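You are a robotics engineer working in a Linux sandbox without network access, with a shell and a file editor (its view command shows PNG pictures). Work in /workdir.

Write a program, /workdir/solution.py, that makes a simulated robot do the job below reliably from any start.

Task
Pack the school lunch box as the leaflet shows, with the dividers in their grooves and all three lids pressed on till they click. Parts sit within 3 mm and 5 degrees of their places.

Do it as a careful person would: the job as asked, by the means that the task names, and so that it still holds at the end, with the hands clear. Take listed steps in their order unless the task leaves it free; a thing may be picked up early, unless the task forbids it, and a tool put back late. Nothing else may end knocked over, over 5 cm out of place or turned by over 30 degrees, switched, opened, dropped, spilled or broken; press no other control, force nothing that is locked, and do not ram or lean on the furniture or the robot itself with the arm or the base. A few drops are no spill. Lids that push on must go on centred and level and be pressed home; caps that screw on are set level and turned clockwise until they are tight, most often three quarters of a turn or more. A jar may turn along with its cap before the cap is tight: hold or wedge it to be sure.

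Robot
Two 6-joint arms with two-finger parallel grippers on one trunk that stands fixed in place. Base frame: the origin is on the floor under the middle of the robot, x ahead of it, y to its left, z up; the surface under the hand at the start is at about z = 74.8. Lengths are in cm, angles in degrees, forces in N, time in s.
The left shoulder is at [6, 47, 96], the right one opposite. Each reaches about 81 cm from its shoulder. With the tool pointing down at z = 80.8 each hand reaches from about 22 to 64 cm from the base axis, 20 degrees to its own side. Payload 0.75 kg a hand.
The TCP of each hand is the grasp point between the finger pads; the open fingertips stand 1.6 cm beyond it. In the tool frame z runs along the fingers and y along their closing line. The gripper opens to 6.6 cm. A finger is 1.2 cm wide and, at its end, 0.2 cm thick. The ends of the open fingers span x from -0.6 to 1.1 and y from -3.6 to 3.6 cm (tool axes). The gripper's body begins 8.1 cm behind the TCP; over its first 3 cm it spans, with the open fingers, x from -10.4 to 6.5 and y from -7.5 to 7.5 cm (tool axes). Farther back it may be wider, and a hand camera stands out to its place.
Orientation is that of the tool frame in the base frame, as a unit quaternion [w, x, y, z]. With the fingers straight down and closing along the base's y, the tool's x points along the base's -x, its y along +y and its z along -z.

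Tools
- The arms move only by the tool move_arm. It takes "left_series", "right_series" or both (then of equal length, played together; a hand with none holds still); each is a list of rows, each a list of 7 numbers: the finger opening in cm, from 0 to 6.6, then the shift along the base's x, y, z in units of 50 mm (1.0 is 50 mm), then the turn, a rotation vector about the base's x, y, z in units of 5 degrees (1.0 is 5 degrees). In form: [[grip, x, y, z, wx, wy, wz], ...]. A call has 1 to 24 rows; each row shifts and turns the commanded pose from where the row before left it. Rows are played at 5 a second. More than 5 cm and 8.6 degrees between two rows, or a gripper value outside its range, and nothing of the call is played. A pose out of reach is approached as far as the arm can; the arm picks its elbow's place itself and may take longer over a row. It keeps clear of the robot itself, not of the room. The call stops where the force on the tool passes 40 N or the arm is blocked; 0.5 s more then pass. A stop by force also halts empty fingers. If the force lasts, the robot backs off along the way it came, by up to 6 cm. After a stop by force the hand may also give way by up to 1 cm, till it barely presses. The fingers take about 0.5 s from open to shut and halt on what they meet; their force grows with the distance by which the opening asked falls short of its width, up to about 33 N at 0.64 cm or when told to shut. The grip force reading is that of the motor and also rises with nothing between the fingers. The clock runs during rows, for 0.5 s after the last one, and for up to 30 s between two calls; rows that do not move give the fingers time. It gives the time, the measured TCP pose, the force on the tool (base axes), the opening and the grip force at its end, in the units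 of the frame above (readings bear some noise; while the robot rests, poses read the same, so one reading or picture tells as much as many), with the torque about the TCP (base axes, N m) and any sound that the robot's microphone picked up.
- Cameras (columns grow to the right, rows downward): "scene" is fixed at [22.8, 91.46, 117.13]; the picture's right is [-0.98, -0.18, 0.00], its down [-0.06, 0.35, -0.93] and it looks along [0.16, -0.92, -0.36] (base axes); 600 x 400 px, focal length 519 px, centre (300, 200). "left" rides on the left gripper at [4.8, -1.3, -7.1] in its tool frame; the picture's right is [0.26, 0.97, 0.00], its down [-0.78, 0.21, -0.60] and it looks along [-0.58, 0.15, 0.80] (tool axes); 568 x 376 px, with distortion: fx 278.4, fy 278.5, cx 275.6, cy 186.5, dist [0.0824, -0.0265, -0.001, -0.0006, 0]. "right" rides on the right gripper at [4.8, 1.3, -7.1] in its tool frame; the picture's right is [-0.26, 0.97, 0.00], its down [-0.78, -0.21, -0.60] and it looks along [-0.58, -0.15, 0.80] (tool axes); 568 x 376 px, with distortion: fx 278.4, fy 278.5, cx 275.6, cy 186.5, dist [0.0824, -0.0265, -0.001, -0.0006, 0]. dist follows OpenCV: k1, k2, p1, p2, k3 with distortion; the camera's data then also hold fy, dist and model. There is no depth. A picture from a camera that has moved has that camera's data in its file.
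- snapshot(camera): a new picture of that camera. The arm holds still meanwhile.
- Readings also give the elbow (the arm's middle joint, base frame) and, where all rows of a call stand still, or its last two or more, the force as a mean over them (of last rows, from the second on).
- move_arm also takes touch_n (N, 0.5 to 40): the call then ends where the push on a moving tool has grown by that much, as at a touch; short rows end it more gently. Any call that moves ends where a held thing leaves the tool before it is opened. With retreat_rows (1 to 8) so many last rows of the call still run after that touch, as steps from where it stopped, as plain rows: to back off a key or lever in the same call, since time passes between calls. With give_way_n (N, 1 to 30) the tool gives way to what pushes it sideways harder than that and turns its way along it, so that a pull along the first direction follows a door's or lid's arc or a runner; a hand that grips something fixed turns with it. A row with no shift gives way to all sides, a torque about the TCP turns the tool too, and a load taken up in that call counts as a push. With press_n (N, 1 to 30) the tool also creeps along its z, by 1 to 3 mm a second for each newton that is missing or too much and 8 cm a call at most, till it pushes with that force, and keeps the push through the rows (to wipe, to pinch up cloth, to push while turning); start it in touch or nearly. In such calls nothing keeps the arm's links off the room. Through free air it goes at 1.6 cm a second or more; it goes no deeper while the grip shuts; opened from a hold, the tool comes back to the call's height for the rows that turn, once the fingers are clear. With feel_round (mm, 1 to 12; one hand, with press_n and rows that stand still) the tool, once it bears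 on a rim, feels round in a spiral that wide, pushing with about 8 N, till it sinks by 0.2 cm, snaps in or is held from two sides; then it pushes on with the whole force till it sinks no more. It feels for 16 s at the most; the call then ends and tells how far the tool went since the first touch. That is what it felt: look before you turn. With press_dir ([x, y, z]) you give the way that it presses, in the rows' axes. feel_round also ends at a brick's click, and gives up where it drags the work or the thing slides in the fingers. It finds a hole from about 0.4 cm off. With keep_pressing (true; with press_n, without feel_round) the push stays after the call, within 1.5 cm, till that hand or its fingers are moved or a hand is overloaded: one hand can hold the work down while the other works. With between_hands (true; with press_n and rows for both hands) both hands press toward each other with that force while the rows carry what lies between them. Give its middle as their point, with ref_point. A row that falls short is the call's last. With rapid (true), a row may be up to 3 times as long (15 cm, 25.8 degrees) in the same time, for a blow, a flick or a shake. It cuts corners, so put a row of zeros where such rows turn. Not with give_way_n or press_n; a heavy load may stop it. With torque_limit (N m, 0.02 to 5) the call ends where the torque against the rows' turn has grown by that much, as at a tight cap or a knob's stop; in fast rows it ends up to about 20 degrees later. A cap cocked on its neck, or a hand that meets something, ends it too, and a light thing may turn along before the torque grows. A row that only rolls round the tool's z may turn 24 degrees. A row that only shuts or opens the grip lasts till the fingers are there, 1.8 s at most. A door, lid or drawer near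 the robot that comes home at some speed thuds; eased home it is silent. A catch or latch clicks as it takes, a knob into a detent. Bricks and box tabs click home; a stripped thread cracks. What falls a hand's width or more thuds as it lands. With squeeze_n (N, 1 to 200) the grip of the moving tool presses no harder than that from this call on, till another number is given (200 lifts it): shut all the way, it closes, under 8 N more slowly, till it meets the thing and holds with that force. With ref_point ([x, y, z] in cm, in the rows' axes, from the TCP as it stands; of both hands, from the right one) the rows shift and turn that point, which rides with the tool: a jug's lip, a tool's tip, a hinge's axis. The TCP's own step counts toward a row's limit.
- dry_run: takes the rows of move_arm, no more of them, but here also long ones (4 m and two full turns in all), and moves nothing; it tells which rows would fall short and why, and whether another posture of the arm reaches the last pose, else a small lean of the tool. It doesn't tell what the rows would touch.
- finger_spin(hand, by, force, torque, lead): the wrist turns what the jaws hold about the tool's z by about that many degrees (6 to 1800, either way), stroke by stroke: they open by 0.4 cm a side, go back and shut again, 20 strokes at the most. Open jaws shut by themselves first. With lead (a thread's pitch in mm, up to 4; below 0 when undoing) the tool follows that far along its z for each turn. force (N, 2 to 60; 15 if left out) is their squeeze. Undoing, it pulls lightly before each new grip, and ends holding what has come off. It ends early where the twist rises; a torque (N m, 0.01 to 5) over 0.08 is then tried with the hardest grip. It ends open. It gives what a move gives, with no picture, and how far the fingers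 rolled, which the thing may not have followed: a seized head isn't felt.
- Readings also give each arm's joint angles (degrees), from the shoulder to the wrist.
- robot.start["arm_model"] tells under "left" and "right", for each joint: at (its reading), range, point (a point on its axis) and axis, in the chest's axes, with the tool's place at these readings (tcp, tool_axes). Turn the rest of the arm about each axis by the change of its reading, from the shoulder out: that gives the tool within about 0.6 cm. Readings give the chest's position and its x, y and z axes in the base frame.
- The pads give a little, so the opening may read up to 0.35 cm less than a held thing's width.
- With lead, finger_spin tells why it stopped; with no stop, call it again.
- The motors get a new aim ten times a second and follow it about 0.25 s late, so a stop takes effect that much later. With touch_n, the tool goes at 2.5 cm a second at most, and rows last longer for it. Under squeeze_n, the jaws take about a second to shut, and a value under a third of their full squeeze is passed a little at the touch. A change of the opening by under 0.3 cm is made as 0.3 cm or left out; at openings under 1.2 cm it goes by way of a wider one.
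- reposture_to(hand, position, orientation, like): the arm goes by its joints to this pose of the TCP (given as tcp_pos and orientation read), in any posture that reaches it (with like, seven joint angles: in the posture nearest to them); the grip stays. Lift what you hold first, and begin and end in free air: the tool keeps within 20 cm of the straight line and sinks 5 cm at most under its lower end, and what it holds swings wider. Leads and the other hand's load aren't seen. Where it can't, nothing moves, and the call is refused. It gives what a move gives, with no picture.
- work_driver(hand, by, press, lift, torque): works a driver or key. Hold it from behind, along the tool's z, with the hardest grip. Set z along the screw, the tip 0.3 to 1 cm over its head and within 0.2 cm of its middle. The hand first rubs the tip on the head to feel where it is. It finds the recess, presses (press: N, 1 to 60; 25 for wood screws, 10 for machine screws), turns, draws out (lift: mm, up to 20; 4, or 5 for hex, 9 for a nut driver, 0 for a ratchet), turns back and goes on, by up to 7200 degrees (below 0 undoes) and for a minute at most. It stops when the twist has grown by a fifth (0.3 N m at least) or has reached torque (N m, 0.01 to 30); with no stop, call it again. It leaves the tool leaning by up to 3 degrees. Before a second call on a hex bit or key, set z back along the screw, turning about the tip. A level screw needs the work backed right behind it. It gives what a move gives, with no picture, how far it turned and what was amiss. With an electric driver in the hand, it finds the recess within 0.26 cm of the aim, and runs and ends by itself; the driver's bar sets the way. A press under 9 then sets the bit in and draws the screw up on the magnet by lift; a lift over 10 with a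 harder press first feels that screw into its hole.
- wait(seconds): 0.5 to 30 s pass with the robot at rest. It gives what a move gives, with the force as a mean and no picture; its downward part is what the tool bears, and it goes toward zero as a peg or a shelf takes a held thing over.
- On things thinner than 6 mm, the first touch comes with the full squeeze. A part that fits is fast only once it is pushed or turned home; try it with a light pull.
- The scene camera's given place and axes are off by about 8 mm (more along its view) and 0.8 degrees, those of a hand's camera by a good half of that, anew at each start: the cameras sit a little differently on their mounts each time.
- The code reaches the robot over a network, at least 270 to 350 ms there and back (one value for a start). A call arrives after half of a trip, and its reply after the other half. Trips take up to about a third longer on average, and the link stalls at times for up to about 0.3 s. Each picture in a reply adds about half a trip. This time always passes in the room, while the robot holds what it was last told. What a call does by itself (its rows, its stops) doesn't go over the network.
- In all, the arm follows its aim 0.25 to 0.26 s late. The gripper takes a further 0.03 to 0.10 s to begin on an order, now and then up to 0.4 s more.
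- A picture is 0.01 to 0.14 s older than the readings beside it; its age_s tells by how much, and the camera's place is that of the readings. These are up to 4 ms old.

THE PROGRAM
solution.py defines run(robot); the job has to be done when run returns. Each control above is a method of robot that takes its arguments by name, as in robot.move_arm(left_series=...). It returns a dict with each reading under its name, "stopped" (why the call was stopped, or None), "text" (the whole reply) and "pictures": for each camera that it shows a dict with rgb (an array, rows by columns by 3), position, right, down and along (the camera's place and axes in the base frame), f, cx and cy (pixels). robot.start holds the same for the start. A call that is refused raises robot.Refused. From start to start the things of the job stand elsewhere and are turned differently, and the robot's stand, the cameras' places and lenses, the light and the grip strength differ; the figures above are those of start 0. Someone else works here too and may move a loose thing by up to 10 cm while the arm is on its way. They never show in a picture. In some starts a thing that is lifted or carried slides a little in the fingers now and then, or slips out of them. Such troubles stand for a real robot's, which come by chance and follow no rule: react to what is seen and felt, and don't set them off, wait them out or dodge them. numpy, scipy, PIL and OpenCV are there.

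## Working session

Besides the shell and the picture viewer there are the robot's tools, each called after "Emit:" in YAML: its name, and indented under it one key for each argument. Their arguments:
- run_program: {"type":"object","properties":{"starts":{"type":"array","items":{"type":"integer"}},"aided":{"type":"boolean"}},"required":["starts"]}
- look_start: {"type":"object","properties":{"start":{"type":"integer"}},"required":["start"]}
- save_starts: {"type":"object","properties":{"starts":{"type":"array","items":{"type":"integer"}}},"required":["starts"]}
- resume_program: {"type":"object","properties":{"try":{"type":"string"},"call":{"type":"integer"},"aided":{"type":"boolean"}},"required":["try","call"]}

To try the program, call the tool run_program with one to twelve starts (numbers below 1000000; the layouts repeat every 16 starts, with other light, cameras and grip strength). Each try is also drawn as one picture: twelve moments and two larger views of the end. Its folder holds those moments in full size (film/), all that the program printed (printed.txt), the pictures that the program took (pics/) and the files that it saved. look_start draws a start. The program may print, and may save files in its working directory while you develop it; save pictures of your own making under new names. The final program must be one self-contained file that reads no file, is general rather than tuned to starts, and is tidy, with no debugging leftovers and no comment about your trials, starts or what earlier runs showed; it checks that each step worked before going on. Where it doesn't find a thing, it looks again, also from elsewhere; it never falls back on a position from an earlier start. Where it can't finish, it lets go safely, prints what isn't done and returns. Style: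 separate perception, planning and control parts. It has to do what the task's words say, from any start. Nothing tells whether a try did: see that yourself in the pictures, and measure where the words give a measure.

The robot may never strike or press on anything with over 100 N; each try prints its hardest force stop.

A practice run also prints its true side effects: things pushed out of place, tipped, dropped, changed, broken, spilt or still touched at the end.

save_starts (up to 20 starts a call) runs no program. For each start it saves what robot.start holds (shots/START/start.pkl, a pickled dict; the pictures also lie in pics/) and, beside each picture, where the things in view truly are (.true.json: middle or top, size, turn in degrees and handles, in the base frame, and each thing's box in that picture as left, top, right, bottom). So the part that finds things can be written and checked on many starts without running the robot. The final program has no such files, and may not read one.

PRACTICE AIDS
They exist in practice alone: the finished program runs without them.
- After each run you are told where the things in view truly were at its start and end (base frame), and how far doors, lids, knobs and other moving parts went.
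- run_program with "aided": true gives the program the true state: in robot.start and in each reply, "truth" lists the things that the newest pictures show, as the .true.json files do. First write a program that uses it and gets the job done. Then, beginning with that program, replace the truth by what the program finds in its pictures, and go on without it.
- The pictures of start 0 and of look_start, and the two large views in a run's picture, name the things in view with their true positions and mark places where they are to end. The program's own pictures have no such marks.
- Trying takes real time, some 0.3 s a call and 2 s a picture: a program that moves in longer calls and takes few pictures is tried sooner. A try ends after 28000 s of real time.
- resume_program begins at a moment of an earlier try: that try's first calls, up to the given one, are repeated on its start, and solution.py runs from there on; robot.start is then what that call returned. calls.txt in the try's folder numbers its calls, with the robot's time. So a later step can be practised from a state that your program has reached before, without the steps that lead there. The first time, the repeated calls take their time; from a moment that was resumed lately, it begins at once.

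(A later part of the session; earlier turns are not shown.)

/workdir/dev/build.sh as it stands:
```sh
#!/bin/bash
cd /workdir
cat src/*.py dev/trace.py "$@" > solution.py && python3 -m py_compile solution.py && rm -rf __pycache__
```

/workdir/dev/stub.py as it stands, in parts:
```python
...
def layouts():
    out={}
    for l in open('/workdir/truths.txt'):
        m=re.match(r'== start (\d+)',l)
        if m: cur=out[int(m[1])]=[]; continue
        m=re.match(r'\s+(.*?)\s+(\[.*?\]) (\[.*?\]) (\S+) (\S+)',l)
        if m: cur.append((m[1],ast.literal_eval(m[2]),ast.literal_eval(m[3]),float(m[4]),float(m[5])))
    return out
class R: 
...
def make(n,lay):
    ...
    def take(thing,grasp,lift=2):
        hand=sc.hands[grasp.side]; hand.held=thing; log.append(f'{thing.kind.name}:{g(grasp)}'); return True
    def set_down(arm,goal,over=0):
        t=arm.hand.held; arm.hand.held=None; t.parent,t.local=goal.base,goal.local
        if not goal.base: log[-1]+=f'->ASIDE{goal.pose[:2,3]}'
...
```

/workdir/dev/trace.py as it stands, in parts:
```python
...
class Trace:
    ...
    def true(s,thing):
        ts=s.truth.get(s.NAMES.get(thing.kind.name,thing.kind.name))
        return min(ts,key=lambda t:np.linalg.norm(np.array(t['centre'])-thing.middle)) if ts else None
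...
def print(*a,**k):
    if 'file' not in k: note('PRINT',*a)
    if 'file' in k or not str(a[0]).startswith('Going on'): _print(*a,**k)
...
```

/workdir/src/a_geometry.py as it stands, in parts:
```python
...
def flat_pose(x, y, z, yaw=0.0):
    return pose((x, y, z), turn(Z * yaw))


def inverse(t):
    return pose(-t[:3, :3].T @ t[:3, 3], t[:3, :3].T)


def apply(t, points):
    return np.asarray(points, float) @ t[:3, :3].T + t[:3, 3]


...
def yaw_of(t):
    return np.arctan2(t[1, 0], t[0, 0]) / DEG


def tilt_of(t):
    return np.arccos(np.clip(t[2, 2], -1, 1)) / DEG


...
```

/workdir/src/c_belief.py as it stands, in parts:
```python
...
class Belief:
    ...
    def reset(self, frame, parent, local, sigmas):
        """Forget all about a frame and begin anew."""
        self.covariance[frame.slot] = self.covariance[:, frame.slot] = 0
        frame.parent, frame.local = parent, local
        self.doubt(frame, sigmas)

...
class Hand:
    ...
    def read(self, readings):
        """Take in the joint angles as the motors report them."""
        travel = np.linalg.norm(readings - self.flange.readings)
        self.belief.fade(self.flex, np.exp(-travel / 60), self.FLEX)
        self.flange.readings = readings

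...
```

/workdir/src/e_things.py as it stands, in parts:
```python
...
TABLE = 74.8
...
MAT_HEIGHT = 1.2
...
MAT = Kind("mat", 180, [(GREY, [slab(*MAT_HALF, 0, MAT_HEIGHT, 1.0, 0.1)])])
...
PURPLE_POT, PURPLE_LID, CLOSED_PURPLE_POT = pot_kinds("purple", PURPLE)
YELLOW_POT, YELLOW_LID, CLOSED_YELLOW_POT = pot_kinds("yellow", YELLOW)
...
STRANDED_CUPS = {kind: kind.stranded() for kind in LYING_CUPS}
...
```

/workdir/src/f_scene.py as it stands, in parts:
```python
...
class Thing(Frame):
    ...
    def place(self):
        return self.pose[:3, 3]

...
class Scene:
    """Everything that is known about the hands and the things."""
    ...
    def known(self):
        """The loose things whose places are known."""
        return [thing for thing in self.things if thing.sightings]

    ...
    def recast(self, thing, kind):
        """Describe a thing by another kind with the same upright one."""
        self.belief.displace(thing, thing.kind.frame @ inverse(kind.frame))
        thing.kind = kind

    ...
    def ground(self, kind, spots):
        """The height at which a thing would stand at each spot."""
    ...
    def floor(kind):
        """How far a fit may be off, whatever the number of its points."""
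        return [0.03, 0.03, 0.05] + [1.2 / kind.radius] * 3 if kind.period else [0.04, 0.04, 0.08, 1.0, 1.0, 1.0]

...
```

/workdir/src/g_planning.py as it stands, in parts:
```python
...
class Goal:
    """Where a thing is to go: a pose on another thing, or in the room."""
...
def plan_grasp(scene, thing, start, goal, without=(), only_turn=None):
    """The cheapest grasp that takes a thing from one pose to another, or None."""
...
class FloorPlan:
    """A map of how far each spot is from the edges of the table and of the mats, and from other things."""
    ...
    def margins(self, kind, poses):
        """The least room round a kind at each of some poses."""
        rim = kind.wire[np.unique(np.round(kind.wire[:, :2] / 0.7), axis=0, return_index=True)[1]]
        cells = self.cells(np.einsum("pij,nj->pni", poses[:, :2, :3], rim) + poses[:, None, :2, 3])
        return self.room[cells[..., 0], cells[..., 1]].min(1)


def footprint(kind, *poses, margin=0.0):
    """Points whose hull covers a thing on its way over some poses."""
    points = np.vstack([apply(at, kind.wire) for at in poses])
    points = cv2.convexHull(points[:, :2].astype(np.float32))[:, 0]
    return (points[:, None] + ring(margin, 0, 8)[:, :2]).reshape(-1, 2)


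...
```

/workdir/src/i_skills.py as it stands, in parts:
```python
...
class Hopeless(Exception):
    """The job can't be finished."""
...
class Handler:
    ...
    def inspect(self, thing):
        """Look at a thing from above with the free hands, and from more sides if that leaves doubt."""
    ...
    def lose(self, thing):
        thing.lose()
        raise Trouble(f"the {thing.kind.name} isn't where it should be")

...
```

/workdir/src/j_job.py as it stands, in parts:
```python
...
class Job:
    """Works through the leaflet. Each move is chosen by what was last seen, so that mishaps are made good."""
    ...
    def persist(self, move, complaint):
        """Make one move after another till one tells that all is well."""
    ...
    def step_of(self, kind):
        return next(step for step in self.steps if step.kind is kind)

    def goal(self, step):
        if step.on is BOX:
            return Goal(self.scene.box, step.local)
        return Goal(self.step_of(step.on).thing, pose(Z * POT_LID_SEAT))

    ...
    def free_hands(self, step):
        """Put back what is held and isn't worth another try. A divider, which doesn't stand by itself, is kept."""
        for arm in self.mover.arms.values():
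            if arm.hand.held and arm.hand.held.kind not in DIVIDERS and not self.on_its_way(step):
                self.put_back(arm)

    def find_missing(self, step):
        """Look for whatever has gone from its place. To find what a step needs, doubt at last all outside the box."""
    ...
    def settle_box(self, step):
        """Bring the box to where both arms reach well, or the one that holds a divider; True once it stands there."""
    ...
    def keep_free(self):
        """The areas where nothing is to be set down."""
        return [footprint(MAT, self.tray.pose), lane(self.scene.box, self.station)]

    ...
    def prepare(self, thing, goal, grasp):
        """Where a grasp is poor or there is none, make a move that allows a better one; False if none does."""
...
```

```bash
cd /workdir && cat dev/trace.py | cut -c1-220; cat dev/sum.sh
```

```text
# ---------------------------------------------------------------- development tracing
import pickle, time, traceback, resource
np.set_printoptions(precision=2, suppress=True, linewidth=200)
class Trace:
    NAMES={'lunch box':'teal lunch box','sandwich':'sandwich quarter','purple pot':'purple snack pot','yellow pot':'yellow snack pot','muffin':'chocolate muffin','box lid':'lunch box lid','closed purple pot':'purple snac
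    def __init__(s): s.f=open('notes.txt','w'); s.truth={}; s.log=[]; s.t=0; s.calls=0; s.depth=0; s.t0=time.time(); s.npic=0; s.scene=None
    def note(s,*a): print(f'{s.calls:4d} {s.t:5.0f}'+' '*s.depth,*a,file=s.f); s.f.flush()
    def take(s,r):
        names={t['name'] for t in r.get('truth',[])}
        for n in names: s.truth[n]=[t for t in r['truth'] if t['name']==n]
    def true(s,thing):
        ts=s.truth.get(s.NAMES.get(thing.kind.name,thing.kind.name))
        return min(ts,key=lambda t:np.linalg.norm(np.array(t['centre'])-thing.middle)) if ts else None
    def rel(s,thing):
        t=s.true(thing); b=s.true(s.scene.box)
        if not t or not b: return ''
        B=flat_pose(*b['centre'][:2],74.8,b['yaw']+90)
        if thing is s.scene.box: return f"true {t['centre'][:2]} {t['yaw']+90:.0f} est {thing.place[:2]} {yaw_of(thing.pose):.1f}"
        L=inverse(s.scene.box.pose)@thing.pose
        return f"true {apply(inverse(B),t['centre'])} foot {t['foot_top_z'][0]-74.8:.1f} y{t['yaw']:.0f} t{t['tilt']} est {apply(inverse(s.scene.box.pose),thing.middle)} y{yaw_of(L):.1f} t{tilt_of(L):.1f}"
TR=Trace(); note=TR.note
class Spy:
    def __init__(s,robot): s.r=robot; s.start=robot.start; s.Refused=robot.Refused; TR.take(robot.start)
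    def __getattr__(s,name):
        def call(**kw):
            r=getattr(s.r,name)(**kw); TR.calls+=name!='snapshot'; TR.t=r.get('t',TR.t); TR.take(r)
            if name=='snapshot': TR.npic+=1
            else:
                x=[l for l in r['text'].split('\n') if not l.startswith(('t:','left_','right_','chest','stops so','left joints allow','right joints allow')) and l.strip()]
                if x: note('REPLY',' | '.join(x)[:330])
            return r
        return call
def short(v):
    if isinstance(v,Thing): return v.kind.name
    if isinstance(v,(Arm,Hand)): return v.side
    if isinstance(v,Grasp): y,l=yaw_and_lean(v.hold); return f'<{v.side} c{v.cost:.1f} at{v.hold[:2,3]} y{y:.0f} l{-l[1]:.0f} t{yaw_of(v.first_turn):.0f},{yaw_of(v.last_turn):.0f}>'
    if isinstance(v,Goal): return f'goal{v.local[:3,3]}'
    if isinstance(v,np.ndarray) and v.shape==(4,4): return f'P{v[:3,3]}'
    if isinstance(v,(list,tuple)): return '['+','.join(short(x) for x in v[:6])+']'
    if isinstance(v,(Scene,View)): return ''
    return str(v)[:60]
def traced(owner,name,after=None,head=True):
    f=owner[name] if isinstance(owner,dict) else getattr(owner,name); skip=0 if isinstance(owner,dict) else 1
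    def g(*a,**k):
        if head: note(name,*[short(x) for x in a[skip:]]); TR.depth+=1
        try: r=f(*a,**k)
        except Exception as e:
            if head: TR.depth-=1; note('!!',name,repr(e)[:200])
            raise
        if head: TR.depth-=1
        if after: after(r,*a,**k)
        return r
    if isinstance(owner,dict): owner[name]=g
    else: setattr(owner,name,g)
def _view(r,s,arm):
    _fits.clear()
    sc=s.scene; TR.scene=sc; d=r.picture.data
    TR.log.append(dict(side=arm.side,call=TR.calls,c={**d,'rgb':None},warmth=arm.hand.warmth,cam=arm.hand.camera.pose,
        tools={k:(h.tool.pose,h.opening) for k,h in sc.hands.items()},things=[(t.kind.name,t.pose,t.sightings) for t in sc.things],truth=dict(TR.truth),mats=[m.pose for m in sc.mats]))
    with open('log.pkls','ab') as f: pickle.dump(TR.log[-1],f)
    TR.log[-1]=dict(side=arm.side)
traced(Mover,'view',_view,False)
_fits=[]
def _fit(r,*a,**k): _fits.append(r)
traced(View,'fit',_fit,False)
def _track(r,s,view,thing):
    f=_fits[-1] if len(_fits)==1 else max(_fits[-3:],key=lambda f:f.matched); n=len(_fits); _fits.clear()
    if r is False or (r is None and f.expected>=(20 if f.visible>.2 else 55)) or (r and s.holder(thing)):
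        note(f'  #{len(TR.log)-1}',TR.log[-1]['side'][0],thing.kind.name,r,f'{f.matched}/{f.expected} v{f.visible:.2f}',TR.rel(thing) if r else '')
traced(Scene,'track',_track,False)
def _adopt(r,s,view,thing,c): _fits.clear(); note(f'  #{len(TR.log)-1} adopt',thing.kind.name,f'm{max(x[0] for x in c):.2f}',thing.place,f'y{yaw_of(thing.pose):.0f} t{tilt_of(thing.pose):.0f}',(TR.true(thing) or {}).get(
traced(Scene,'adopt',_adopt,False)
traced(Scene,'locate_fingers',lambda r,s,h,p:note('fingers',r,step_of(inverse(camera_mount(h.side))@h.camera.local)),False)
traced(TableMap,'mat',lambda r,*a:note('mat',r[0][:2,3],'%.0f %.2f'%(yaw_of(r[0]),r[1])),False)
traced(Scene,'settle_mats',lambda r,s,m:note('mats',r,'edges %.1f %.1f'%(s.near_edge,s.far_edge),[t['centre'] for n in ('white draining board','grey snack board') for t in TR.truth.get(n,[])]),False)
def _go(r,s,target,*a,**k):
    e=(s.pose-target)[:3,3]
    if np.abs(e).max()>.3: note('  go',s.side,'err',e,s.reply[s.side+'_ft_force'])
traced(Arm,'go',_go,False)
traced(Arm,'set_grip',lambda r,s,w,*a,**k:note('  grip',s.side,w,'->',s.hand.opening,s.reply[s.side+'_finger_force']) if w==0 else None,False)
traced(Arm,'push',lambda r,s,f:note('  push',f,s.pose[:3,3]),False)
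traced(Arm,'anchor')
for n in ('take','set_down','slot_in','drag','shift','slide','press'): traced(Handler,n)
traced(Handler,'servo',lambda r,s,arm,goal,off,*a:note('  servo',step_of(inverse(goal.pose@off)@arm.hand.held.pose)),False)
traced(Handler,'cover'); traced(Job,'uncover'); traced(Job,'review')
_ends=Goal.ends
def ends(s,d):
    r=_ends(s,d)
    if TR.scene.holder(d): note('  ends',r.ravel(),TR.rel(d))
    return r
Goal.ends=ends
_let_go=Handler.let_go
def let_go(s,arm,goal,fall):
    t=arm.hand.held
    if goal.base: s.mover.view(arm) if DEVLOOK else 0; note('LETGO',t.kind.name,'fall %.2f'%fall,TR.rel(t))
    _let_go(s,arm,goal,fall)
Handler.let_go=let_go; DEVLOOK=True
traced(Handler,'inspect',lambda r,s,t:note('INSPECT',t.kind.name,TR.rel(t)),False)
traced(Surveyor,'calibrate',lambda r,s,arm:note('offsets',arm.hand.flange.offsets,'w%.2f'%arm.hand.warmth,TR.rel(s.scene.box)))
def _census(ts):
    out=[]; b=TR.true(TR.scene.box)
    for t in ts:
        x=TR.true(t) if t.sightings else None
        if not x or not b: out.append((t.kind.name,t.sightings)); continue
        e=t.middle-x['centre']-np.r_[TR.scene.box.place[:2]-b['centre'][:2],0]
        if t.sightings<3 or np.linalg.norm(e[:2])>1.1 or abs(e[2])>.4 or abs(tilt_of(t.pose)-x['tilt'])>5: out.append((t.kind.name,t.sightings,str(e),round(tilt_of(t.pose)),x['tilt']))
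    note('found',len(TR.log),out)
traced(Surveyor,'look_for',lambda r,s,ts,*a,**k:_census(ts))
traced(Surveyor,'begin',lambda r,s:_census(s.scene.parts),False)
traced(Job,'pack',lambda r,s,st:note('DONE',st.thing.kind.name,TR.rel(st.thing)),False)
for n in ('move_to','put_back'): traced(Job,n)
_print=print
def print(*a,**k):
    if 'file' not in k: note('PRINT',*a)
    if 'file' in k or not str(a[0]).startswith('Going on'): _print(*a,**k)
_run=run
def run(robot):
    try: _run(Spy(robot))
    except Exception: note(traceback.format_exc()); _print('CRASH',traceback.format_exc()[-600:])
    finally:
        note('END real',round(time.time()-TR.t0),'cpu',round(time.process_time()),'pictures',TR.npic,'MB',resource.getrusage(resource.RUSAGE_SELF).ru_maxrss//1024); pickle.dump(TR.moves,open('moves.pkl','wb'))
TR.moves=[]
_follow=Arm.follow
def follow(s,path,pace=3.5,free=True,**k):
    rec=dict(side=s.side,call=TR.calls,start=s.hand.flange.readings.copy(),target=s.hand.readings_for(path[-1]),terms=s.joints.terms.copy(),free=free,pace=pace,held=s.hand.held and s.hand.held.kind.name)
    play=s.play
    def p(commands,**o): rec['commands']=np.array([joints_for(s.side,c) for c in commands]); return play(commands,**o)
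    s.play=p
    try: r=_follow(s,path,pace,free,**k)
    finally: del s.play
    rec.update(end=s.hand.flange.readings.copy(),stopped=r,force=s.reply[s.side+'_ft_force']); TR.moves.append(rec); return r
Arm.follow=follow
#!/bin/bash
# summary of a batch
for d in /workdir/runs/$1_*; do echo "== ${d##*/} $(grep END $d/notes.txt | cut -c1-60)"; grep -E "PRINT|found|REPLY|Traceback|Error|anchor" $d/notes.txt | grep -v "heard: snap" | cut -c1-${2:-170} | awk '{k=$0; $1="";$2=""; if(c[$0]++<2) print k}' | head -${3:-14}; done
```

```bash
cd /workdir && cat > dev/strand.py <<'EOF'


# ---------------------------------------------------------------- development: put pots into awkward poses, then recover
_rng=np.random.default_rng(5)
def _spots(job,thing,kind,far):
    sc=job.scene; floor=FloorPlan(sc,job.keep_free()+[footprint(o.kind,o.pose) for o in sc.known() if o is not thing])
    for _ in range(6000):
        p=np.array([_rng.uniform(sc.far_edge-13,sc.far_edge-5) if far else _rng.uniform(sc.near_edge+9,sc.far_edge-8),_rng.uniform(-45,0)])
        P=flat_pose(*p,sc.ground(kind,p[None])[0],_rng.uniform(0,360))
        if floor.margins(kind,P[None])[0]>1.3: yield P
def _lay(job,thing,kind,far=False,good=lambda P:True,limit=22):
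    sc,H=job.scene,job.handler
    def move():
        if thing.kind in STRANDED_CUPS: sc.recast(thing,STRANDED_CUPS[thing.kind])
        if not thing.sightings: raise Hopeless('lost while arranging')
        for k,P in enumerate(_spots(job,thing,kind,far)):
            if k>250: break
            g=plan_grasp(sc,thing,thing.pose,P@kind.frame@inverse(thing.kind.frame))
            if g and g.cost<limit and good(P):
                note('ARRANGE',thing.kind.name,P[:2,3],round(yaw_of(P)))
                if not H.take(thing,g): return False
                sc.recast(thing,kind); H.set_down(job.mover.arms[g.side],Goal(None,P),2.0); H.inspect(thing)
                note('ARRANGED',thing.place,round(yaw_of(thing.pose)),TR.true(thing) and [TR.true(thing)[k] for k in ('centre','tilt')]); return True
        note('NO ARRANGEMENT'); return True
    job.persist(move,'cannot arrange')
def _recover(job,thing):
    sc=job.scene; step=job.step_of(thing.kind.upright); step.thing=thing
    sc.recast(thing,thing.kind.upright); sc.belief.reset(thing,None,flat_pose(*(thing.place[:2]-(5,2)),TABLE+MAT_HEIGHT,0),Scene.FLAT); thing.lose(); thing.grips_tried=[]
    def move():
        job.free_hands(step); job.find_missing(step); note('STATE',np.round(tilt_of(thing.kind.frame)),thing.kind in STRANDED_CUPS.values(),thing.place)
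        if thing.kind is thing.kind.upright:
            job.handler.inspect(thing); return True
        if not job.prepare(thing,job.goal(step),None): raise Hopeless('no way')
    job.persist(move,'cannot recover'); _print('RECOVERED',thing.kind.name,TR.t,TR.true(thing) and [TR.true(thing)[k] for k in ('centre','tilt')])
def work(job):
    sc=job.scene; job.persist(job.survey,'survey'); job.persist(lambda:job.find_missing(job.steps[0]) or job.settle_box(job.steps[0]),'box')
    y,p=[next(t for t in sc.parts if t.kind is k) for k in (YELLOW_POT,PURPLE_POT)]
    def stranded(P):
        old=y.kind,y.local; y.kind,y.local=YELLOW_POT.toppled[0],P
        r=not any(plan_grasp(sc,y,P,flat_pose(*P[:2,3]-(6,0),P[2,3],a)@inverse(y.kind.frame)) for a in range(0,360,45)); y.kind,y.local=old; return r
    _lay(job,y,YELLOW_POT.toppled[0]); _lay(job,y,YELLOW_POT.toppled[0],True,stranded); _recover(job,y)
    _lay(job,p,PURPLE_POT.toppled[0]); _lay(job,p,PURPLE_POT.toppled[1]); _recover(job,p)
    raise Hopeless('enough')
Job.work=work
EOF
cat > tmp/dry.py <<'EOF'
exec(open('/workdir/dev/stub.py').read().split("if __name__")[0])
class TR: t=0; true=staticmethod(lambda t:None)
note=_print=print
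exec(open('/workdir/dev/strand.py').read())
for n in map(int,sys.argv[1:]):
    job,log=make(n,layouts()[n]); sc=job.scene; H=job.handler; take=H.take
    sc.far_edge=max(apply(m.pose,MAT.foot)[:,0].max() for m in sc.mats)+3
    def take2(thing,grasp,lift=2):
        take(thing,grasp); hand=sc.hands[grasp.side]; thing.parent,thing.local=hand.tool,inverse(grasp.hold); return True
    H.take=take2; mem={}
    def rec(job,thing,_r=_recover):
        k,l=thing.kind,thing.local
        def lf(*a,**kw): thing.kind,thing.local,thing.sightings,thing.doubtful=k,l,3,False
        job.surveyor.look_for=lf; _r(job,thing)
    old=_recover; _recover=rec; t=time.time()
    try: job.work()
    except Hopeless as e: print(n,e,round(time.time()-t),' | '.join(log))
    _recover=old
EOF
export OMP_NUM_THREADS=1 OPENBLAS_NUM_THREADS=1; timeout 300 python tmp/dry.py 11 0 13 > tmp/a.txt 2>&1 & cd /workdir; export OMP_NUM_THREADS=1 OPENBLAS_NUM_THREADS=1; timeout 300 python tmp/dry.py 10 8 9 > tmp/b.txt 2>&1; wait; grep -v "^STATE\|^ARRANGED" tmp/a.txt tmp/b.txt | cut -c11-520
```

```text
ARRANGE yellow pot [56.76 -8.64] -174
ARRANGE yellow pot [56.29 -6.39] -62
RECOVERED yellow pot 0 None
ARRANGE purple pot [ 44.82 -35.86] 18
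ARRANGE purple pot [ 41.82 -36.34] -116
RECOVERED purple pot 0 None
11 enough 12 satsuma:r0/l-0->ASIDE[ 45.5 -25. ] | DRAG[40.5 -0.2] l2/l20 | yellow pot:r6/l45->ASIDE[56.76 -8.64] | yellow pot:r21/l33->ASIDE[56.29 -6.39] | yellow pot:r8/l-5->ASIDE[ 48.5 -33. ] | yellow pot:r6/l40->ASIDE[ 52.5 -31. ] | purple pot:r6/l45->ASIDE[ 44.82 -35.86] | purple pot:r10/l45->ASIDE[ 41.82 -36.34] | purple pot:r8/l45->ASIDE[ 42.5 -37. ] | purple pot:r7/l40->ASIDE[ 53.5 -21. ]
ARRANGE yellow pot [50.85 -7.97] 174
ARRANGE yellow pot [53.44 -8.22] 143
RECOVERED yellow pot 0 None
ARRANGE purple pot [ 50.4  -28.04] 123
ARRANGE purple pot [ 50.23 -24.  ] 159
RECOVERED purple pot 0 None
0 enough 14 sandwich:r3/l15->ASIDE[ 56.5 -33. ] | DRAG[35.5 -0.2] l0/l5 | yellow pot:r3/l35->ASIDE[50.85 -7.97] | yellow pot:r10/l40->ASIDE[53.44 -8.22] | yellow pot:r6/l-10->ASIDE[ 48.5 -27. ] | yellow pot:r6/l35->ASIDE[49.5 -8. ] | purple pot:r4/l45->ASIDE[ 50.4  -28.04] | purple pot:r11/l45->ASIDE[ 50.23 -24.  ] | purple pot:r10/l45->ASIDE[ 49.5 -24. ] | purple pot:r7/l30->ASIDE[ 48.5 -17. ]
ARRANGE yellow pot [ 49.87 -13.1 ] 152
ARRANGE yellow pot [54.73 -2.5 ] 77
RECOVERED yellow pot 0 None
ARRANGE purple pot [54.46 -2.01] 120
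NO ARRANGEMENT
RECOVERED purple pot 0 None
13 enough 24 satsuma:r0/l10->ASIDE[ 37.5 -12. ] | DRAG[35.5  4.8] l0/l5 | yellow pot:r4/l45->ASIDE[ 49.87 -13.1 ] | yellow pot:r10/l29->ASIDE[54.73 -2.5 ] | yellow pot:r6/l45->ASIDE[ 45.5 -17. ] | yellow pot:r7/l35->ASIDE[ 47.5 -15. ] | purple pot:l7/l45->ASIDE[54.46 -2.01] | purple pot:l5/l40->ASIDE[46.5 21. ] | purple pot:l7/l30->ASIDE[50.5 21. ]
ARRANGE yellow pot [56.76 -8.64] -174
ARRANGE yellow pot [56.29 -6.39] -62
RECOVERED yellow pot 0 None
ARRANGE purple pot [55.85 -7.97] 174
NO ARRANGEMENT
RECOVERED purple pot 0 None
10 enough 17 sandwich:r1/l5->ASIDE[ 53.5 -27. ] | DRAG[40.5 -2.2] r2/l-10 | yellow pot:r6/l45->ASIDE[56.76 -8.64] | yellow pot:r19/l33->ASIDE[56.29 -6.39] | yellow pot:r8/l-10->ASIDE[ 54.5 -38. ] | yellow pot:r6/l40->ASIDE[ 53.5 -18. ] | purple pot:r4/l35->ASIDE[55.85 -7.97] | purple pot:r4/l35->ASIDE[ 35.5 -19. ] | purple pot:r6/l35->ASIDE[ 44.5 -19. ]
ARRANGE yellow pot [49.17 -5.93] -85
ARRANGE yellow pot [54.68 -7.4 ] 146
RECOVERED yellow pot 0 None
ARRANGE purple pot [50.04 -5.14] -67
ARRANGE purple pot [51.09 -2.27] 161
RECOVERED purple pot 0 None
8 enough 16 purple pot:r0/l10->ASIDE[ 48.5 -17. ] | DRAG[35.5  1.8] l0/l5 | yellow pot:r3/l40->ASIDE[49.17 -5.93] | yellow pot:r11/l25->ASIDE[54.68 -7.4 ] | yellow pot:r8/l20->ASIDE[ 48.5 -27. ] | yellow pot:r6/l35->ASIDE[ 48.5 -36. ] | purple pot:r7/l40->ASIDE[50.04 -5.14] | purple pot:l15/l45->ASIDE[51.09 -2.27] | purple pot:r8/l45->ASIDE[ 36.5 -35. ] | purple pot:r8/l25->ASIDE[ 35.5 -34. ]
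ARRANGE yellow pot [ 46.93 -18.42] -83
ARRANGE yellow pot [58.04 -1.72] -80
RECOVERED yellow pot 0 None
ARRANGE purple pot [ 48.1  -31.16] -114
ARRANGE purple pot [ 41.51 -33.59] 71
RECOVERED purple pot 0 None
9 enough 14 DRAG[35.5 -0.2] r1/l-5 | yellow pot:r2/l35->ASIDE[ 46.93 -18.42] | yellow pot:r11/l33->ASIDE[58.04 -1.72] | yellow pot:r11/l33->ASIDE[ 47.5 -34. ] | yellow pot:r6/l40->ASIDE[ 47.5 -19. ] | purple pot:r6/l30->ASIDE[ 48.1  -31.16] | purple pot:r14/l-25->ASIDE[ 41.51 -33.59] | purple pot:r9/l45->ASIDE[ 47.5 -33. ] | purple pot:r7/l40->ASIDE[ 55.5 -14. ]
```

```bash
cd /workdir && sed -i 's/_rng=np.random.default_rng(5)/_rng=np.random.default_rng()/; s/_rng.uniform(-45,0)\])/_rng.uniform(-42,-8 if far else -18)])/; s/_rng.uniform(sc.near_edge+9,sc.far_edge-8)/_rng.uniform(sc.near_edge+9,sc.far_edge-11)/' dev/strand.py && bash dev/build.sh dev/strand.py && echo built
```

```text
built
```

Emit:
run_program:
  starts: [11,0,13,10,8,9,27,4]
  aided: true

```text
start 11: the program ran to its end; ended at 813 s after 318 calls; force stops 0; side effects: none; picture: runs/032_start11/film.png
truly, at the start (base frame, cm): teal lunch box middle [51.2, -1.2, 77.1], turned -90.0 degrees; long divider middle [39.7, 33.8, 78.0], turned 0.0 degrees; short divider middle [39.4, 19.6, 78.0], turned 0.0 degrees; long divider middle [44.0, 33.8, 78.0], turned 0.0 degrees; short divider middle [43.7, 19.6, 78.0], turned 0.0 degrees; freezer block middle [61.8, -25.4, 76.8], turned -3.0 degrees; sandwich quarter middle [38.0, -19.3, 77.4], turned -38.0 degrees; sandwich quarter middle [37.0, -45.0, 77.0], turned 177.0 degrees; purple snack pot middle [53.5, -21.0, 78.5], turned -93.0 degrees; yellow snack pot middle [53.1, -30.8, 78.5], turned -93.0 degrees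; satsuma middle [35.5, -9.3, 76.8], turned -63.0 degrees; chocolate muffin middle [35.9, -30.5, 78.3], turned -130.0 degrees; purple pot lid middle [61.1, -40.9, 76.6], turned -93.0 degrees; yellow pot lid middle [52.7, -40.6, 76.6], turned -93.0 degrees; lunch box lid middle [56.4, 28.8, 78.5], turned -90.0 degrees; grey snack board middle [50.3, -30.7, 75.4], turned -93.0 degrees
truly, at the end (base frame, cm): teal lunch box middle [41.6, -0.2, 77.1], turned -90.0 degrees; long divider middle [39.7, 33.8, 78.0], turned 0.0 degrees; short divider middle [39.4, 19.6, 78.0], turned 0.0 degrees; long divider middle [44.0, 33.8, 78.0], turned 0.0 degrees; short divider middle [43.7, 19.6, 78.0], turned 0.0 degrees; freezer block middle [61.9, -25.4, 76.8], turned -3.0 degrees; sandwich quarter middle [38.0, -19.3, 77.4], turned -38.0 degrees; sandwich quarter middle [37.0, -45.0, 77.0], turned 177.0 degrees; purple snack pot middle [42.7, -36.4, 78.5], turned 100.0 degrees; yellow snack pot middle [51.9, -31.0, 78.5], turned -114.0 degrees; satsuma middle [45.1, -24.4, 78.0], turned -77.0 degrees; chocolate muffin middle [35.9, -30.5, 78.3], turned -130.0 degrees; purple pot lid middle [61.2, -40.9, 76.6], turned -93.0 degrees; yellow pot lid middle [52.7, -40.6, 76.6], turned -93.0 degrees; lunch box lid middle [56.4, 28.8, 78.5], turned -90.0 degrees; grey snack board middle [50.3, -30.6, 75.4], turned -93.0 degrees
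RECOVERED yellow pot 535.6 [[51.7, -31.4, 78.5], 0]
RECOVERED purple pot 804.6 [[42.7, -36.4, 78.5], 0]
Giving up: enough.
Not done: long divider, long divider, short divider, short divider, freezer block, sandwich, sandwich, purple pot, yellow pot, purple pot lid, yellow pot lid, muffin, satsuma, box lid.

start 0: the program ran to its end; ended at 688 s after 258 calls; force stops 0; side effects: none; picture: runs/032_start0/film.png
truly, at the start (base frame, cm): teal lunch box middle [46.2, 3.8, 77.1], turned -90.0 degrees; long divider middle [34.7, 38.8, 78.0], turned 0.0 degrees; short divider middle [34.4, 24.6, 78.0], turned 0.0 degrees; long divider middle [39.0, 38.8, 78.0], turned 0.0 degrees; short divider middle [38.7, 24.6, 78.0], turned 0.0 degrees; freezer block middle [57.5, -20.4, 76.8], turned 0.0 degrees; sandwich quarter middle [33.2, -6.5, 76.2], turned 9.0 degrees; sandwich quarter middle [35.2, -36.7, 77.4], turned -90.0 degrees; purple snack pot middle [49.0, -16.4, 78.5], turned -90.0 degrees; yellow snack pot middle [49.0, -26.2, 78.5], turned -90.0 degrees; satsuma middle [41.6, -21.9, 78.0], turned -90.0 degrees; chocolate muffin middle [41.6, -30.5, 78.3], turned -90.0 degrees; purple pot lid middle [31.0, -27.2, 76.4], turned 133.0 degrees; yellow pot lid middle [49.0, -36.0, 76.6], turned -90.0 degrees; lunch box lid middle [51.4, 33.8, 78.5], turned -90.0 degrees; grey snack board middle [46.2, -26.2, 75.4], turned -90.0 degrees
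truly, at the end (base frame, cm): teal lunch box middle [36.3, -0.2, 77.1], turned -89.0 degrees; long divider middle [34.7, 38.8, 78.0], turned 0.0 degrees; short divider middle [34.4, 24.6, 78.0], turned 0.0 degrees; long divider middle [39.0, 38.8, 78.0], turned 0.0 degrees; short divider middle [38.7, 24.6, 78.0], turned 0.0 degrees; freezer block middle [57.5, -20.4, 76.8], turned 0.0 degrees; sandwich quarter middle [57.4, -35.7, 77.4], turned 0.0 degrees; sandwich quarter middle [35.2, -36.7, 77.4], turned -90.0 degrees; purple snack pot middle [49.2, -16.8, 78.5], turned 13.0 degrees; yellow snack pot middle [49.1, -25.4, 78.5], turned -55.0 degrees; satsuma middle [41.6, -21.9, 78.0], turned -90.0 degrees; chocolate muffin middle [41.6, -30.5, 78.3], turned -90.0 degrees; purple pot lid middle [31.0, -27.2, 76.4], turned 133.0 degrees; yellow pot lid middle [49.0, -36.0, 76.6], turned -90.0 degrees; lunch box lid middle [51.4, 33.8, 78.5], turned -90.0 degrees; white draining board middle [46.2, 33.8, 76.0], turned -90.0 degrees
RECOVERED yellow pot 502.6 [[49.1, -25.4, 78.5], 0]
RECOVERED purple pot 679.3 [[49.2, -16.8, 78.5], 0]
Giving up: enough.
Not done: long divider, long divider, short divider, short divider, freezer block, sandwich, sandwich, purple pot, yellow pot, purple pot lid, yellow pot lid, muffin, satsuma, box lid.

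start 13: the program ran to its end; ended at 722 s after 278 calls; force stops 0; side effects: none; picture: runs/032_start13/film.png
truly, at the start (base frame, cm): teal lunch box middle [46.2, 8.8, 77.1], turned -90.0 degrees; long divider middle [34.7, 43.8, 78.0], turned 0.0 degrees; short divider middle [34.4, 29.6, 78.0], turned 0.0 degrees; long divider middle [39.0, 43.8, 78.0], turned 0.0 degrees; short divider middle [38.7, 29.6, 78.0], turned 0.0 degrees; freezer block middle [57.5, -15.4, 76.8], turned 0.0 degrees; sandwich quarter middle [33.7, -22.5, 77.4], turned -139.0 degrees; sandwich quarter middle [35.2, -31.7, 77.4], turned -90.0 degrees; purple snack pot middle [29.4, -13.7, 77.8], turned -14.0 degrees; yellow snack pot middle [49.0, -21.2, 78.5], turned -90.0 degrees; satsuma middle [32.2, -0.3, 76.8], turned 165.0 degrees; chocolate muffin middle [41.6, -25.5, 78.3], turned -90.0 degrees; purple pot lid middle [57.5, -31.0, 76.6], turned -90.0 degrees; yellow pot lid middle [49.0, -31.0, 76.6], turned -90.0 degrees; lunch box lid middle [51.4, 38.8, 78.5], turned -90.0 degrees; grey snack board middle [46.2, -21.2, 75.4], turned -90.0 degrees
truly, at the end (base frame, cm): teal lunch box middle [36.6, 4.8, 77.1], turned -90.0 degrees; long divider middle [34.7, 43.8, 78.0], turned 0.0 degrees; short divider middle [34.4, 29.6, 78.0], turned 0.0 degrees; long divider middle [39.0, 43.8, 78.0], turned 0.0 degrees; short divider middle [38.7, 29.6, 78.0], turned 0.0 degrees; freezer block middle [57.5, -15.4, 76.8], turned 0.0 degrees; sandwich quarter middle [34.1, -22.9, 77.4], turned -139.0 degrees; sandwich quarter middle [35.2, -31.7, 77.4], turned -90.0 degrees; purple snack pot middle [54.4, 2.8, 77.3], turned -17.0 degrees; yellow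 snack pot middle [48.2, -11.3, 78.5], turned -58.0 degrees; satsuma middle [41.1, -12.0, 78.0], turned 152.0 degrees; chocolate muffin middle [41.6, -25.5, 78.3], turned -90.0 degrees; purple pot lid middle [57.5, -31.0, 76.6], turned -90.0 degrees; yellow pot lid middle [49.0, -31.0, 76.6], turned -90.0 degrees; lunch box lid middle [51.4, 38.8, 78.5], turned -90.0 degrees; white draining board middle [46.2, 38.8, 76.0], turned -90.0 degrees
RECOVERED yellow pot 441.2 [[48.2, -11.3, 78.5], 0]
RECOVERED purple pot 717.2 [[54.4, 2.8, 77.3], 0]
Giving up: enough.
Not done: long divider, long divider, short divider, short divider, freezer block, sandwich, sandwich, purple pot, yellow pot, purple pot lid, yellow pot lid, muffin, satsuma, box lid.

start 10: the program ran to its end; ended at 369 s after 135 calls; force stops 1, the hardest at 40 N; side effects: lunch dip is still touched; picture: runs/032_start10/film.png
truly, at the start (base frame, cm): teal lunch box middle [51.2, -6.2, 77.1], turned -90.0 degrees; long divider middle [39.7, 28.8, 78.0], turned 0.0 degrees; short divider middle [39.4, 14.6, 78.0], turned 0.0 degrees; long divider middle [44.0, 28.8, 78.0], turned 0.0 degrees; short divider middle [43.7, 14.6, 78.0], turned 0.0 degrees; freezer block middle [62.5, -30.4, 76.8], turned 0.0 degrees; sandwich quarter middle [37.8, -17.0, 76.2], turned -172.0 degrees; sandwich quarter middle [37.4, -51.1, 77.0], turned 90.0 degrees; purple snack pot middle [38.0, -25.0, 78.5], turned 78.0 degrees; yellow snack pot middle [54.0, -36.2, 78.5], turned -90.0 degrees; satsuma middle [46.6, -31.9, 78.0], turned -90.0 degrees; chocolate muffin middle [46.6, -40.5, 78.3], turned -90.0 degrees; purple pot lid middle [38.2, -35.6, 76.6], turned 169.0 degrees;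 yellow pot lid middle [54.0, -46.0, 76.6], turned -90.0 degrees; lunch box lid middle [56.4, 23.8, 78.5], turned -90.0 degrees; grey snack board middle [51.2, -36.2, 75.4], turned -90.0 degrees
truly, at the end (base frame, cm): teal lunch box middle [41.6, -2.1, 77.1], turned -91.0 degrees; long divider middle [39.7, 28.8, 78.0], turned 0.0 degrees; short divider middle [39.4, 14.6, 78.0], turned 0.0 degrees; long divider middle [44.0, 28.8, 78.0], turned 0.0 degrees; short divider middle [43.7, 14.6, 78.0], turned 0.0 degrees; freezer block middle [62.5, -30.4, 76.8], turned 0.0 degrees; sandwich quarter middle [54.0, -26.5, 77.4], turned 90.0 degrees; sandwich quarter middle [37.4, -51.1, 77.0], turned 90.0 degrees; purple snack pot middle [38.0, -25.0, 78.5], turned 78.0 degrees; yellow snack pot middle [59.9, -10.3, 85.4], turned 18.0 degrees; satsuma middle [46.6, -31.9, 78.0], turned -90.0 degrees; chocolate muffin middle [46.6, -40.5, 78.3], turned -90.0 degrees; purple pot lid middle [38.2, -35.6, 76.6], turned 169.0 degrees; yellow pot lid middle [54.0, -46.0, 76.6], turned -90.0 degrees; lunch box lid middle [56.4, 23.8, 78.5], turned -90.0 degrees; lunch box leaflet middle [79.2, -6.2, 88.1], turned -90.0 degrees
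Giving up: cannot recover.
While standing back: the right hand can't be taken away.
Not done: long divider, long divider, short divider, short divider, freezer block, sandwich, sandwich, purple pot, yellow pot, purple pot lid, yellow pot lid, muffin, satsuma, box lid.

start 8: the program ran to its end; ended at 555 s after 206 calls; force stops 0; side effects: none; picture: runs/032_start8/film.png
truly, at the start (base frame, cm): teal lunch box middle [46.2, 3.8, 77.1], turned -90.0 degrees; long divider middle [34.7, 38.8, 78.0], turned 0.0 degrees; short divider middle [34.4, 24.6, 78.0], turned 0.0 degrees; long divider middle [39.0, 38.8, 78.0], turned 0.0 degrees; short divider middle [38.7, 24.6, 78.0], turned 0.0 degrees; freezer block middle [57.5, -20.4, 76.8], turned 0.0 degrees; sandwich quarter middle [35.2, -15.7, 77.4], turned -90.0 degrees; sandwich quarter middle [30.2, -40.2, 77.0], turned 4.0 degrees; purple snack pot middle [30.4, -1.8, 77.3], turned 75.0 degrees; yellow snack pot middle [49.0, -26.2, 78.5], turned -90.0 degrees; satsuma middle [41.6, -21.9, 78.0], turned -90.0 degrees; chocolate muffin middle [41.6, -30.5, 78.3], turned -90.0 degrees; purple pot lid middle [57.5, -36.0, 76.6], turned -90.0 degrees; yellow pot lid middle [32.5, -25.0, 76.6], turned 17.0 degrees; lunch box lid middle [51.4, 33.8, 78.5], turned -90.0 degrees; grey snack board middle [46.2, -26.2, 75.4], turned -90.0 degrees
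truly, at the end (base frame, cm): teal lunch box middle [36.4, 0.8, 77.1], turned -90.0 degrees; long divider middle [34.7, 38.8, 78.0], turned 0.0 degrees; short divider middle [34.4, 24.6, 78.0], turned 0.0 degrees; long divider middle [39.0, 38.8, 78.0], turned 0.0 degrees; short divider middle [38.7, 24.6, 78.0], turned 0.0 degrees; freezer block middle [57.5, -20.4, 76.8], turned 0.0 degrees; sandwich quarter middle [35.2, -15.7, 77.4], turned -90.0 degrees; sandwich quarter middle [30.2, -40.2, 77.0], turned 4.0 degrees; purple snack pot middle [48.6, -16.6, 78.5], turned 38.0 degrees; yellow snack pot middle [48.8, -36.1, 78.5], turned -56.0 degrees; satsuma middle [41.6, -21.9, 78.0], turned -90.0 degrees; chocolate muffin middle [41.6, -30.5, 78.3], turned -90.0 degrees; purple pot lid middle [57.5, -36.0, 76.6], turned -90.0 degrees; yellow pot lid middle [32.5, -25.0, 76.6], turned 17.0 degrees; lunch box lid middle [51.4, 33.8, 78.5], turned -90.0 degrees; white draining board middle [46.2, 33.8, 76.0], turned -90.0 degrees
RECOVERED yellow pot 523.5 [[48.8, -36.1, 78.5], 0]
Giving up: lost while arranging.
Not done: long divider, long divider, short divider, short divider, freezer block, sandwich, sandwich, purple pot, yellow pot, purple pot lid, yellow pot lid, muffin, satsuma, box lid.

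start 9: the program ran to its end; ended at 791 s after 293 calls; force stops 0; side effects: none; picture: runs/032_start9/film.png
truly, at the start (base frame, cm): teal lunch box middle [46.2, -6.2, 77.1], turned -90.0 degrees; long divider middle [34.3, 30.8, 78.0], turned -1.0 degrees; short divider middle [33.8, 16.7, 78.0], turned -1.0 degrees; long divider middle [38.6, 30.8, 78.0], turned -1.0 degrees; short divider middle [38.1, 16.6, 78.0], turned -1.0 degrees; freezer block middle [57.5, -30.4, 76.8], turned 0.0 degrees; sandwich quarter middle [31.7, -18.5, 76.2], turned -126.0 degrees; sandwich quarter middle [33.1, -48.3, 77.4], turned -120.0 degrees; purple snack pot middle [29.4, -38.6, 77.9], turned 74.0 degrees; yellow snack pot middle [49.0, -36.2, 78.5], turned -90.0 degrees; satsuma middle [33.3, -30.9, 78.0], turned -174.0 degrees; chocolate muffin middle [41.6, -40.5, 78.3], turned -90.0 degrees; purple pot lid middle [57.5, -46.0, 76.6], turned -90.0 degrees; yellow pot lid middle [49.0, -46.0, 76.6], turned -90.0 degrees; lunch box lid middle [50.9, 25.6, 78.5], turned -91.0 degrees; white draining board middle [45.7, 25.7, 76.0], turned -91.0 degrees
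truly, at the end (base frame, cm): teal lunch box middle [36.5, -0.4, 77.1], turned -91.0 degrees; long divider middle [34.3, 30.8, 78.0], turned -1.0 degrees; short divider middle [33.8, 16.7, 78.0], turned -1.0 degrees; long divider middle [38.6, 30.8, 78.0], turned -1.0 degrees; short divider middle [38.1, 16.6, 78.0], turned -1.0 degrees; freezer block middle [57.5, -30.4, 76.8], turned 0.0 degrees; sandwich quarter middle [31.7, -18.5, 76.2], turned -126.0 degrees; sandwich quarter middle [33.1, -48.3, 77.4], turned -120.0 degrees; purple snack pot middle [46.6, -29.2, 78.5], turned 78.0 degrees; yellow snack pot middle [50.4, -18.8, 77.3], turned -85.0 degrees; satsuma middle [33.3, -30.9, 78.0], turned -174.0 degrees; chocolate muffin middle [41.3, -40.4, 78.3], turned -89.0 degrees; purple pot lid middle [57.5, -46.0, 76.6], turned -90.0 degrees; yellow pot lid middle [49.0, -46.0, 76.6], turned -90.0 degrees; lunch box lid middle [50.9, 25.6, 78.5], turned -91.0 degrees; grey snack board middle [46.2, -36.2, 75.4], turned -90.0 degrees
RECOVERED yellow pot 498.0 [[50.5, -19.0, 77.3], 0]
RECOVERED purple pot 781.9 [[46.6, -29.2, 78.5], 0]
Giving up: enough.
Not done: long divider, long divider, short divider, short divider, freezer block, sandwich, sandwich, purple pot, yellow pot, purple pot lid, yellow pot lid, muffin, satsuma, box lid.

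start 27: the program ran to its end; ended at 857 s after 322 calls; force stops 0; side effects: none; picture: runs/032_start27/film.png
truly, at the start (base frame, cm): teal lunch box middle [51.2, -1.2, 77.1], turned -90.0 degrees; long divider middle [39.7, 33.8, 78.0], turned 0.0 degrees; short divider middle [39.4, 19.6, 78.0], turned 0.0 degrees; long divider middle [44.0, 33.8, 78.0], turned 0.0 degrees; short divider middle [43.7, 19.6, 78.0], turned 0.0 degrees; freezer block middle [61.8, -25.4, 76.8], turned -3.0 degrees; sandwich quarter middle [38.0, -19.3, 77.4], turned -38.0 degrees; sandwich quarter middle [37.0, -45.0, 77.0], turned 177.0 degrees; purple snack pot middle [53.5, -21.0, 78.5], turned -93.0 degrees; yellow snack pot middle [53.1, -30.8, 78.5], turned -93.0 degrees; satsuma middle [35.5, -9.3, 76.8], turned -63.0 degrees; chocolate muffin middle [35.9, -30.5, 78.3], turned -130.0 degrees; purple pot lid middle [61.1, -40.9, 76.6], turned -93.0 degrees; yellow pot lid middle [52.7, -40.6, 76.6], turned -93.0 degrees; lunch box lid middle [56.4, 28.8, 78.5], turned -90.0 degrees; grey snack board middle [50.3, -30.7, 75.4], turned -93.0 degrees
truly, at the end (base frame, cm): teal lunch box middle [41.5, -0.1, 77.1], turned -92.0 degrees; long divider middle [39.7, 33.8, 78.0], turned 0.0 degrees; short divider middle [39.4, 19.6, 78.0], turned 0.0 degrees; long divider middle [44.0, 33.8, 78.0], turned 0.0 degrees; short divider middle [43.7, 19.6, 78.0], turned 0.0 degrees; freezer block middle [61.8, -25.4, 76.8], turned -3.0 degrees; sandwich quarter middle [38.0, -19.3, 77.4], turned -38.0 degrees; sandwich quarter middle [37.0, -45.0, 77.0], turned 177.0 degrees; purple snack pot middle [52.9, -20.6, 78.5], turned 56.0 degrees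; yellow snack pot middle [51.7, -31.6, 78.5], turned -150.0 degrees; satsuma middle [45.0, -24.4, 78.0], turned -77.0 degrees; chocolate muffin middle [35.9, -30.5, 78.3], turned -130.0 degrees; purple pot lid middle [61.1, -40.9, 76.6], turned -93.0 degrees; yellow pot lid middle [52.7, -40.6, 76.6], turned -93.0 degrees; lunch box lid middle [56.4, 28.8, 78.5], turned -90.0 degrees; grey snack board middle [50.3, -30.7, 75.4], turned -93.0 degrees
RECOVERED yellow pot 567.0 [[51.7, -31.6, 78.5], 0]
RECOVERED purple pot 848.7 [[52.9, -20.6, 78.5], 0]
Giving up: enough.
Not done: long divider, long divider, short divider, short divider, freezer block, sandwich, sandwich, purple pot, yellow pot, purple pot lid, yellow pot lid, muffin, satsuma, box lid.

start 4: the program ran to its end; ended at 701 s after 264 calls; force stops 0; side effects: none; picture: runs/032_start4/film.png
truly, at the start (base frame, cm): teal lunch box middle [46.2, 3.8, 77.1], turned -90.0 degrees; long divider middle [34.1, 40.5, 78.0], turned 1.0 degrees; short divider middle [34.2, 26.3, 78.0], turned 1.0 degrees; long divider middle [38.4, 40.6, 78.0], turned 1.0 degrees; short divider middle [38.5, 26.4, 78.0], turned 1.0 degrees; freezer block middle [57.5, -20.4, 76.8], turned 0.0 degrees; sandwich quarter middle [35.2, -15.7, 77.4], turned -90.0 degrees; sandwich quarter middle [35.2, -36.7, 77.4], turned -90.0 degrees; purple snack pot middle [49.0, -16.4, 78.5], turned -90.0 degrees; yellow snack pot middle [49.0, -26.2, 78.5], turned -90.0 degrees; satsuma middle [32.8, -26.1, 78.0], turned 17.0 degrees; chocolate muffin middle [32.7, -7.7, 77.1], turned 171.0 degrees; purple pot lid middle [57.5, -36.0, 76.6], turned -90.0 degrees; yellow pot lid middle [49.0, -36.0, 76.6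], turned -90.0 degrees; lunch box lid middle [51.0, 35.9, 78.5], turned -89.0 degrees; grey snack board middle [46.2, -26.2, 75.4], turned -90.0 degrees
truly, at the end (base frame, cm): teal lunch box middle [36.3, 0.8, 77.1], turned -89.0 degrees; long divider middle [34.1, 40.5, 78.0], turned 1.0 degrees; short divider middle [34.2, 26.3, 78.0], turned 1.0 degrees; long divider middle [38.4, 40.6, 78.0], turned 1.0 degrees; short divider middle [38.5, 26.4, 78.0], turned 1.0 degrees; freezer block middle [57.5, -20.4, 76.8], turned 0.0 degrees; sandwich quarter middle [35.2, -15.7, 77.4], turned -90.0 degrees; sandwich quarter middle [35.2, -36.7, 77.4], turned -90.0 degrees; purple snack pot middle [31.4, 17.4, 77.3], turned 25.0 degrees; yellow snack pot middle [50.2, -7.8, 77.3], turned -57.0 degrees; satsuma middle [32.8, -26.1, 78.0], turned 17.0 degrees; chocolate muffin middle [41.0, -23.4, 78.3], turned 141.0 degrees; purple pot lid middle [57.5, -36.0, 76.6], turned -90.0 degrees; yellow pot lid middle [49.0, -36.0, 76.6], turned -90.0 degrees; lunch box lid middle [51.0, 35.9, 78.5], turned -89.0 degrees; white draining board middle [45.8, 35.8, 76.0], turned -89.0 degrees
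RECOVERED yellow pot 404.1 [[50.2, -7.8, 77.3], 0]
RECOVERED purple pot 695.1 [[31.4, 17.4, 77.3], 0]
Giving up: enough.
Not done: long divider, long divider, short divider, short divider, freezer block, sandwich, sandwich, purple pot, yellow pot, purple pot lid, yellow pot lid, muffin, satsuma, box lid.
```

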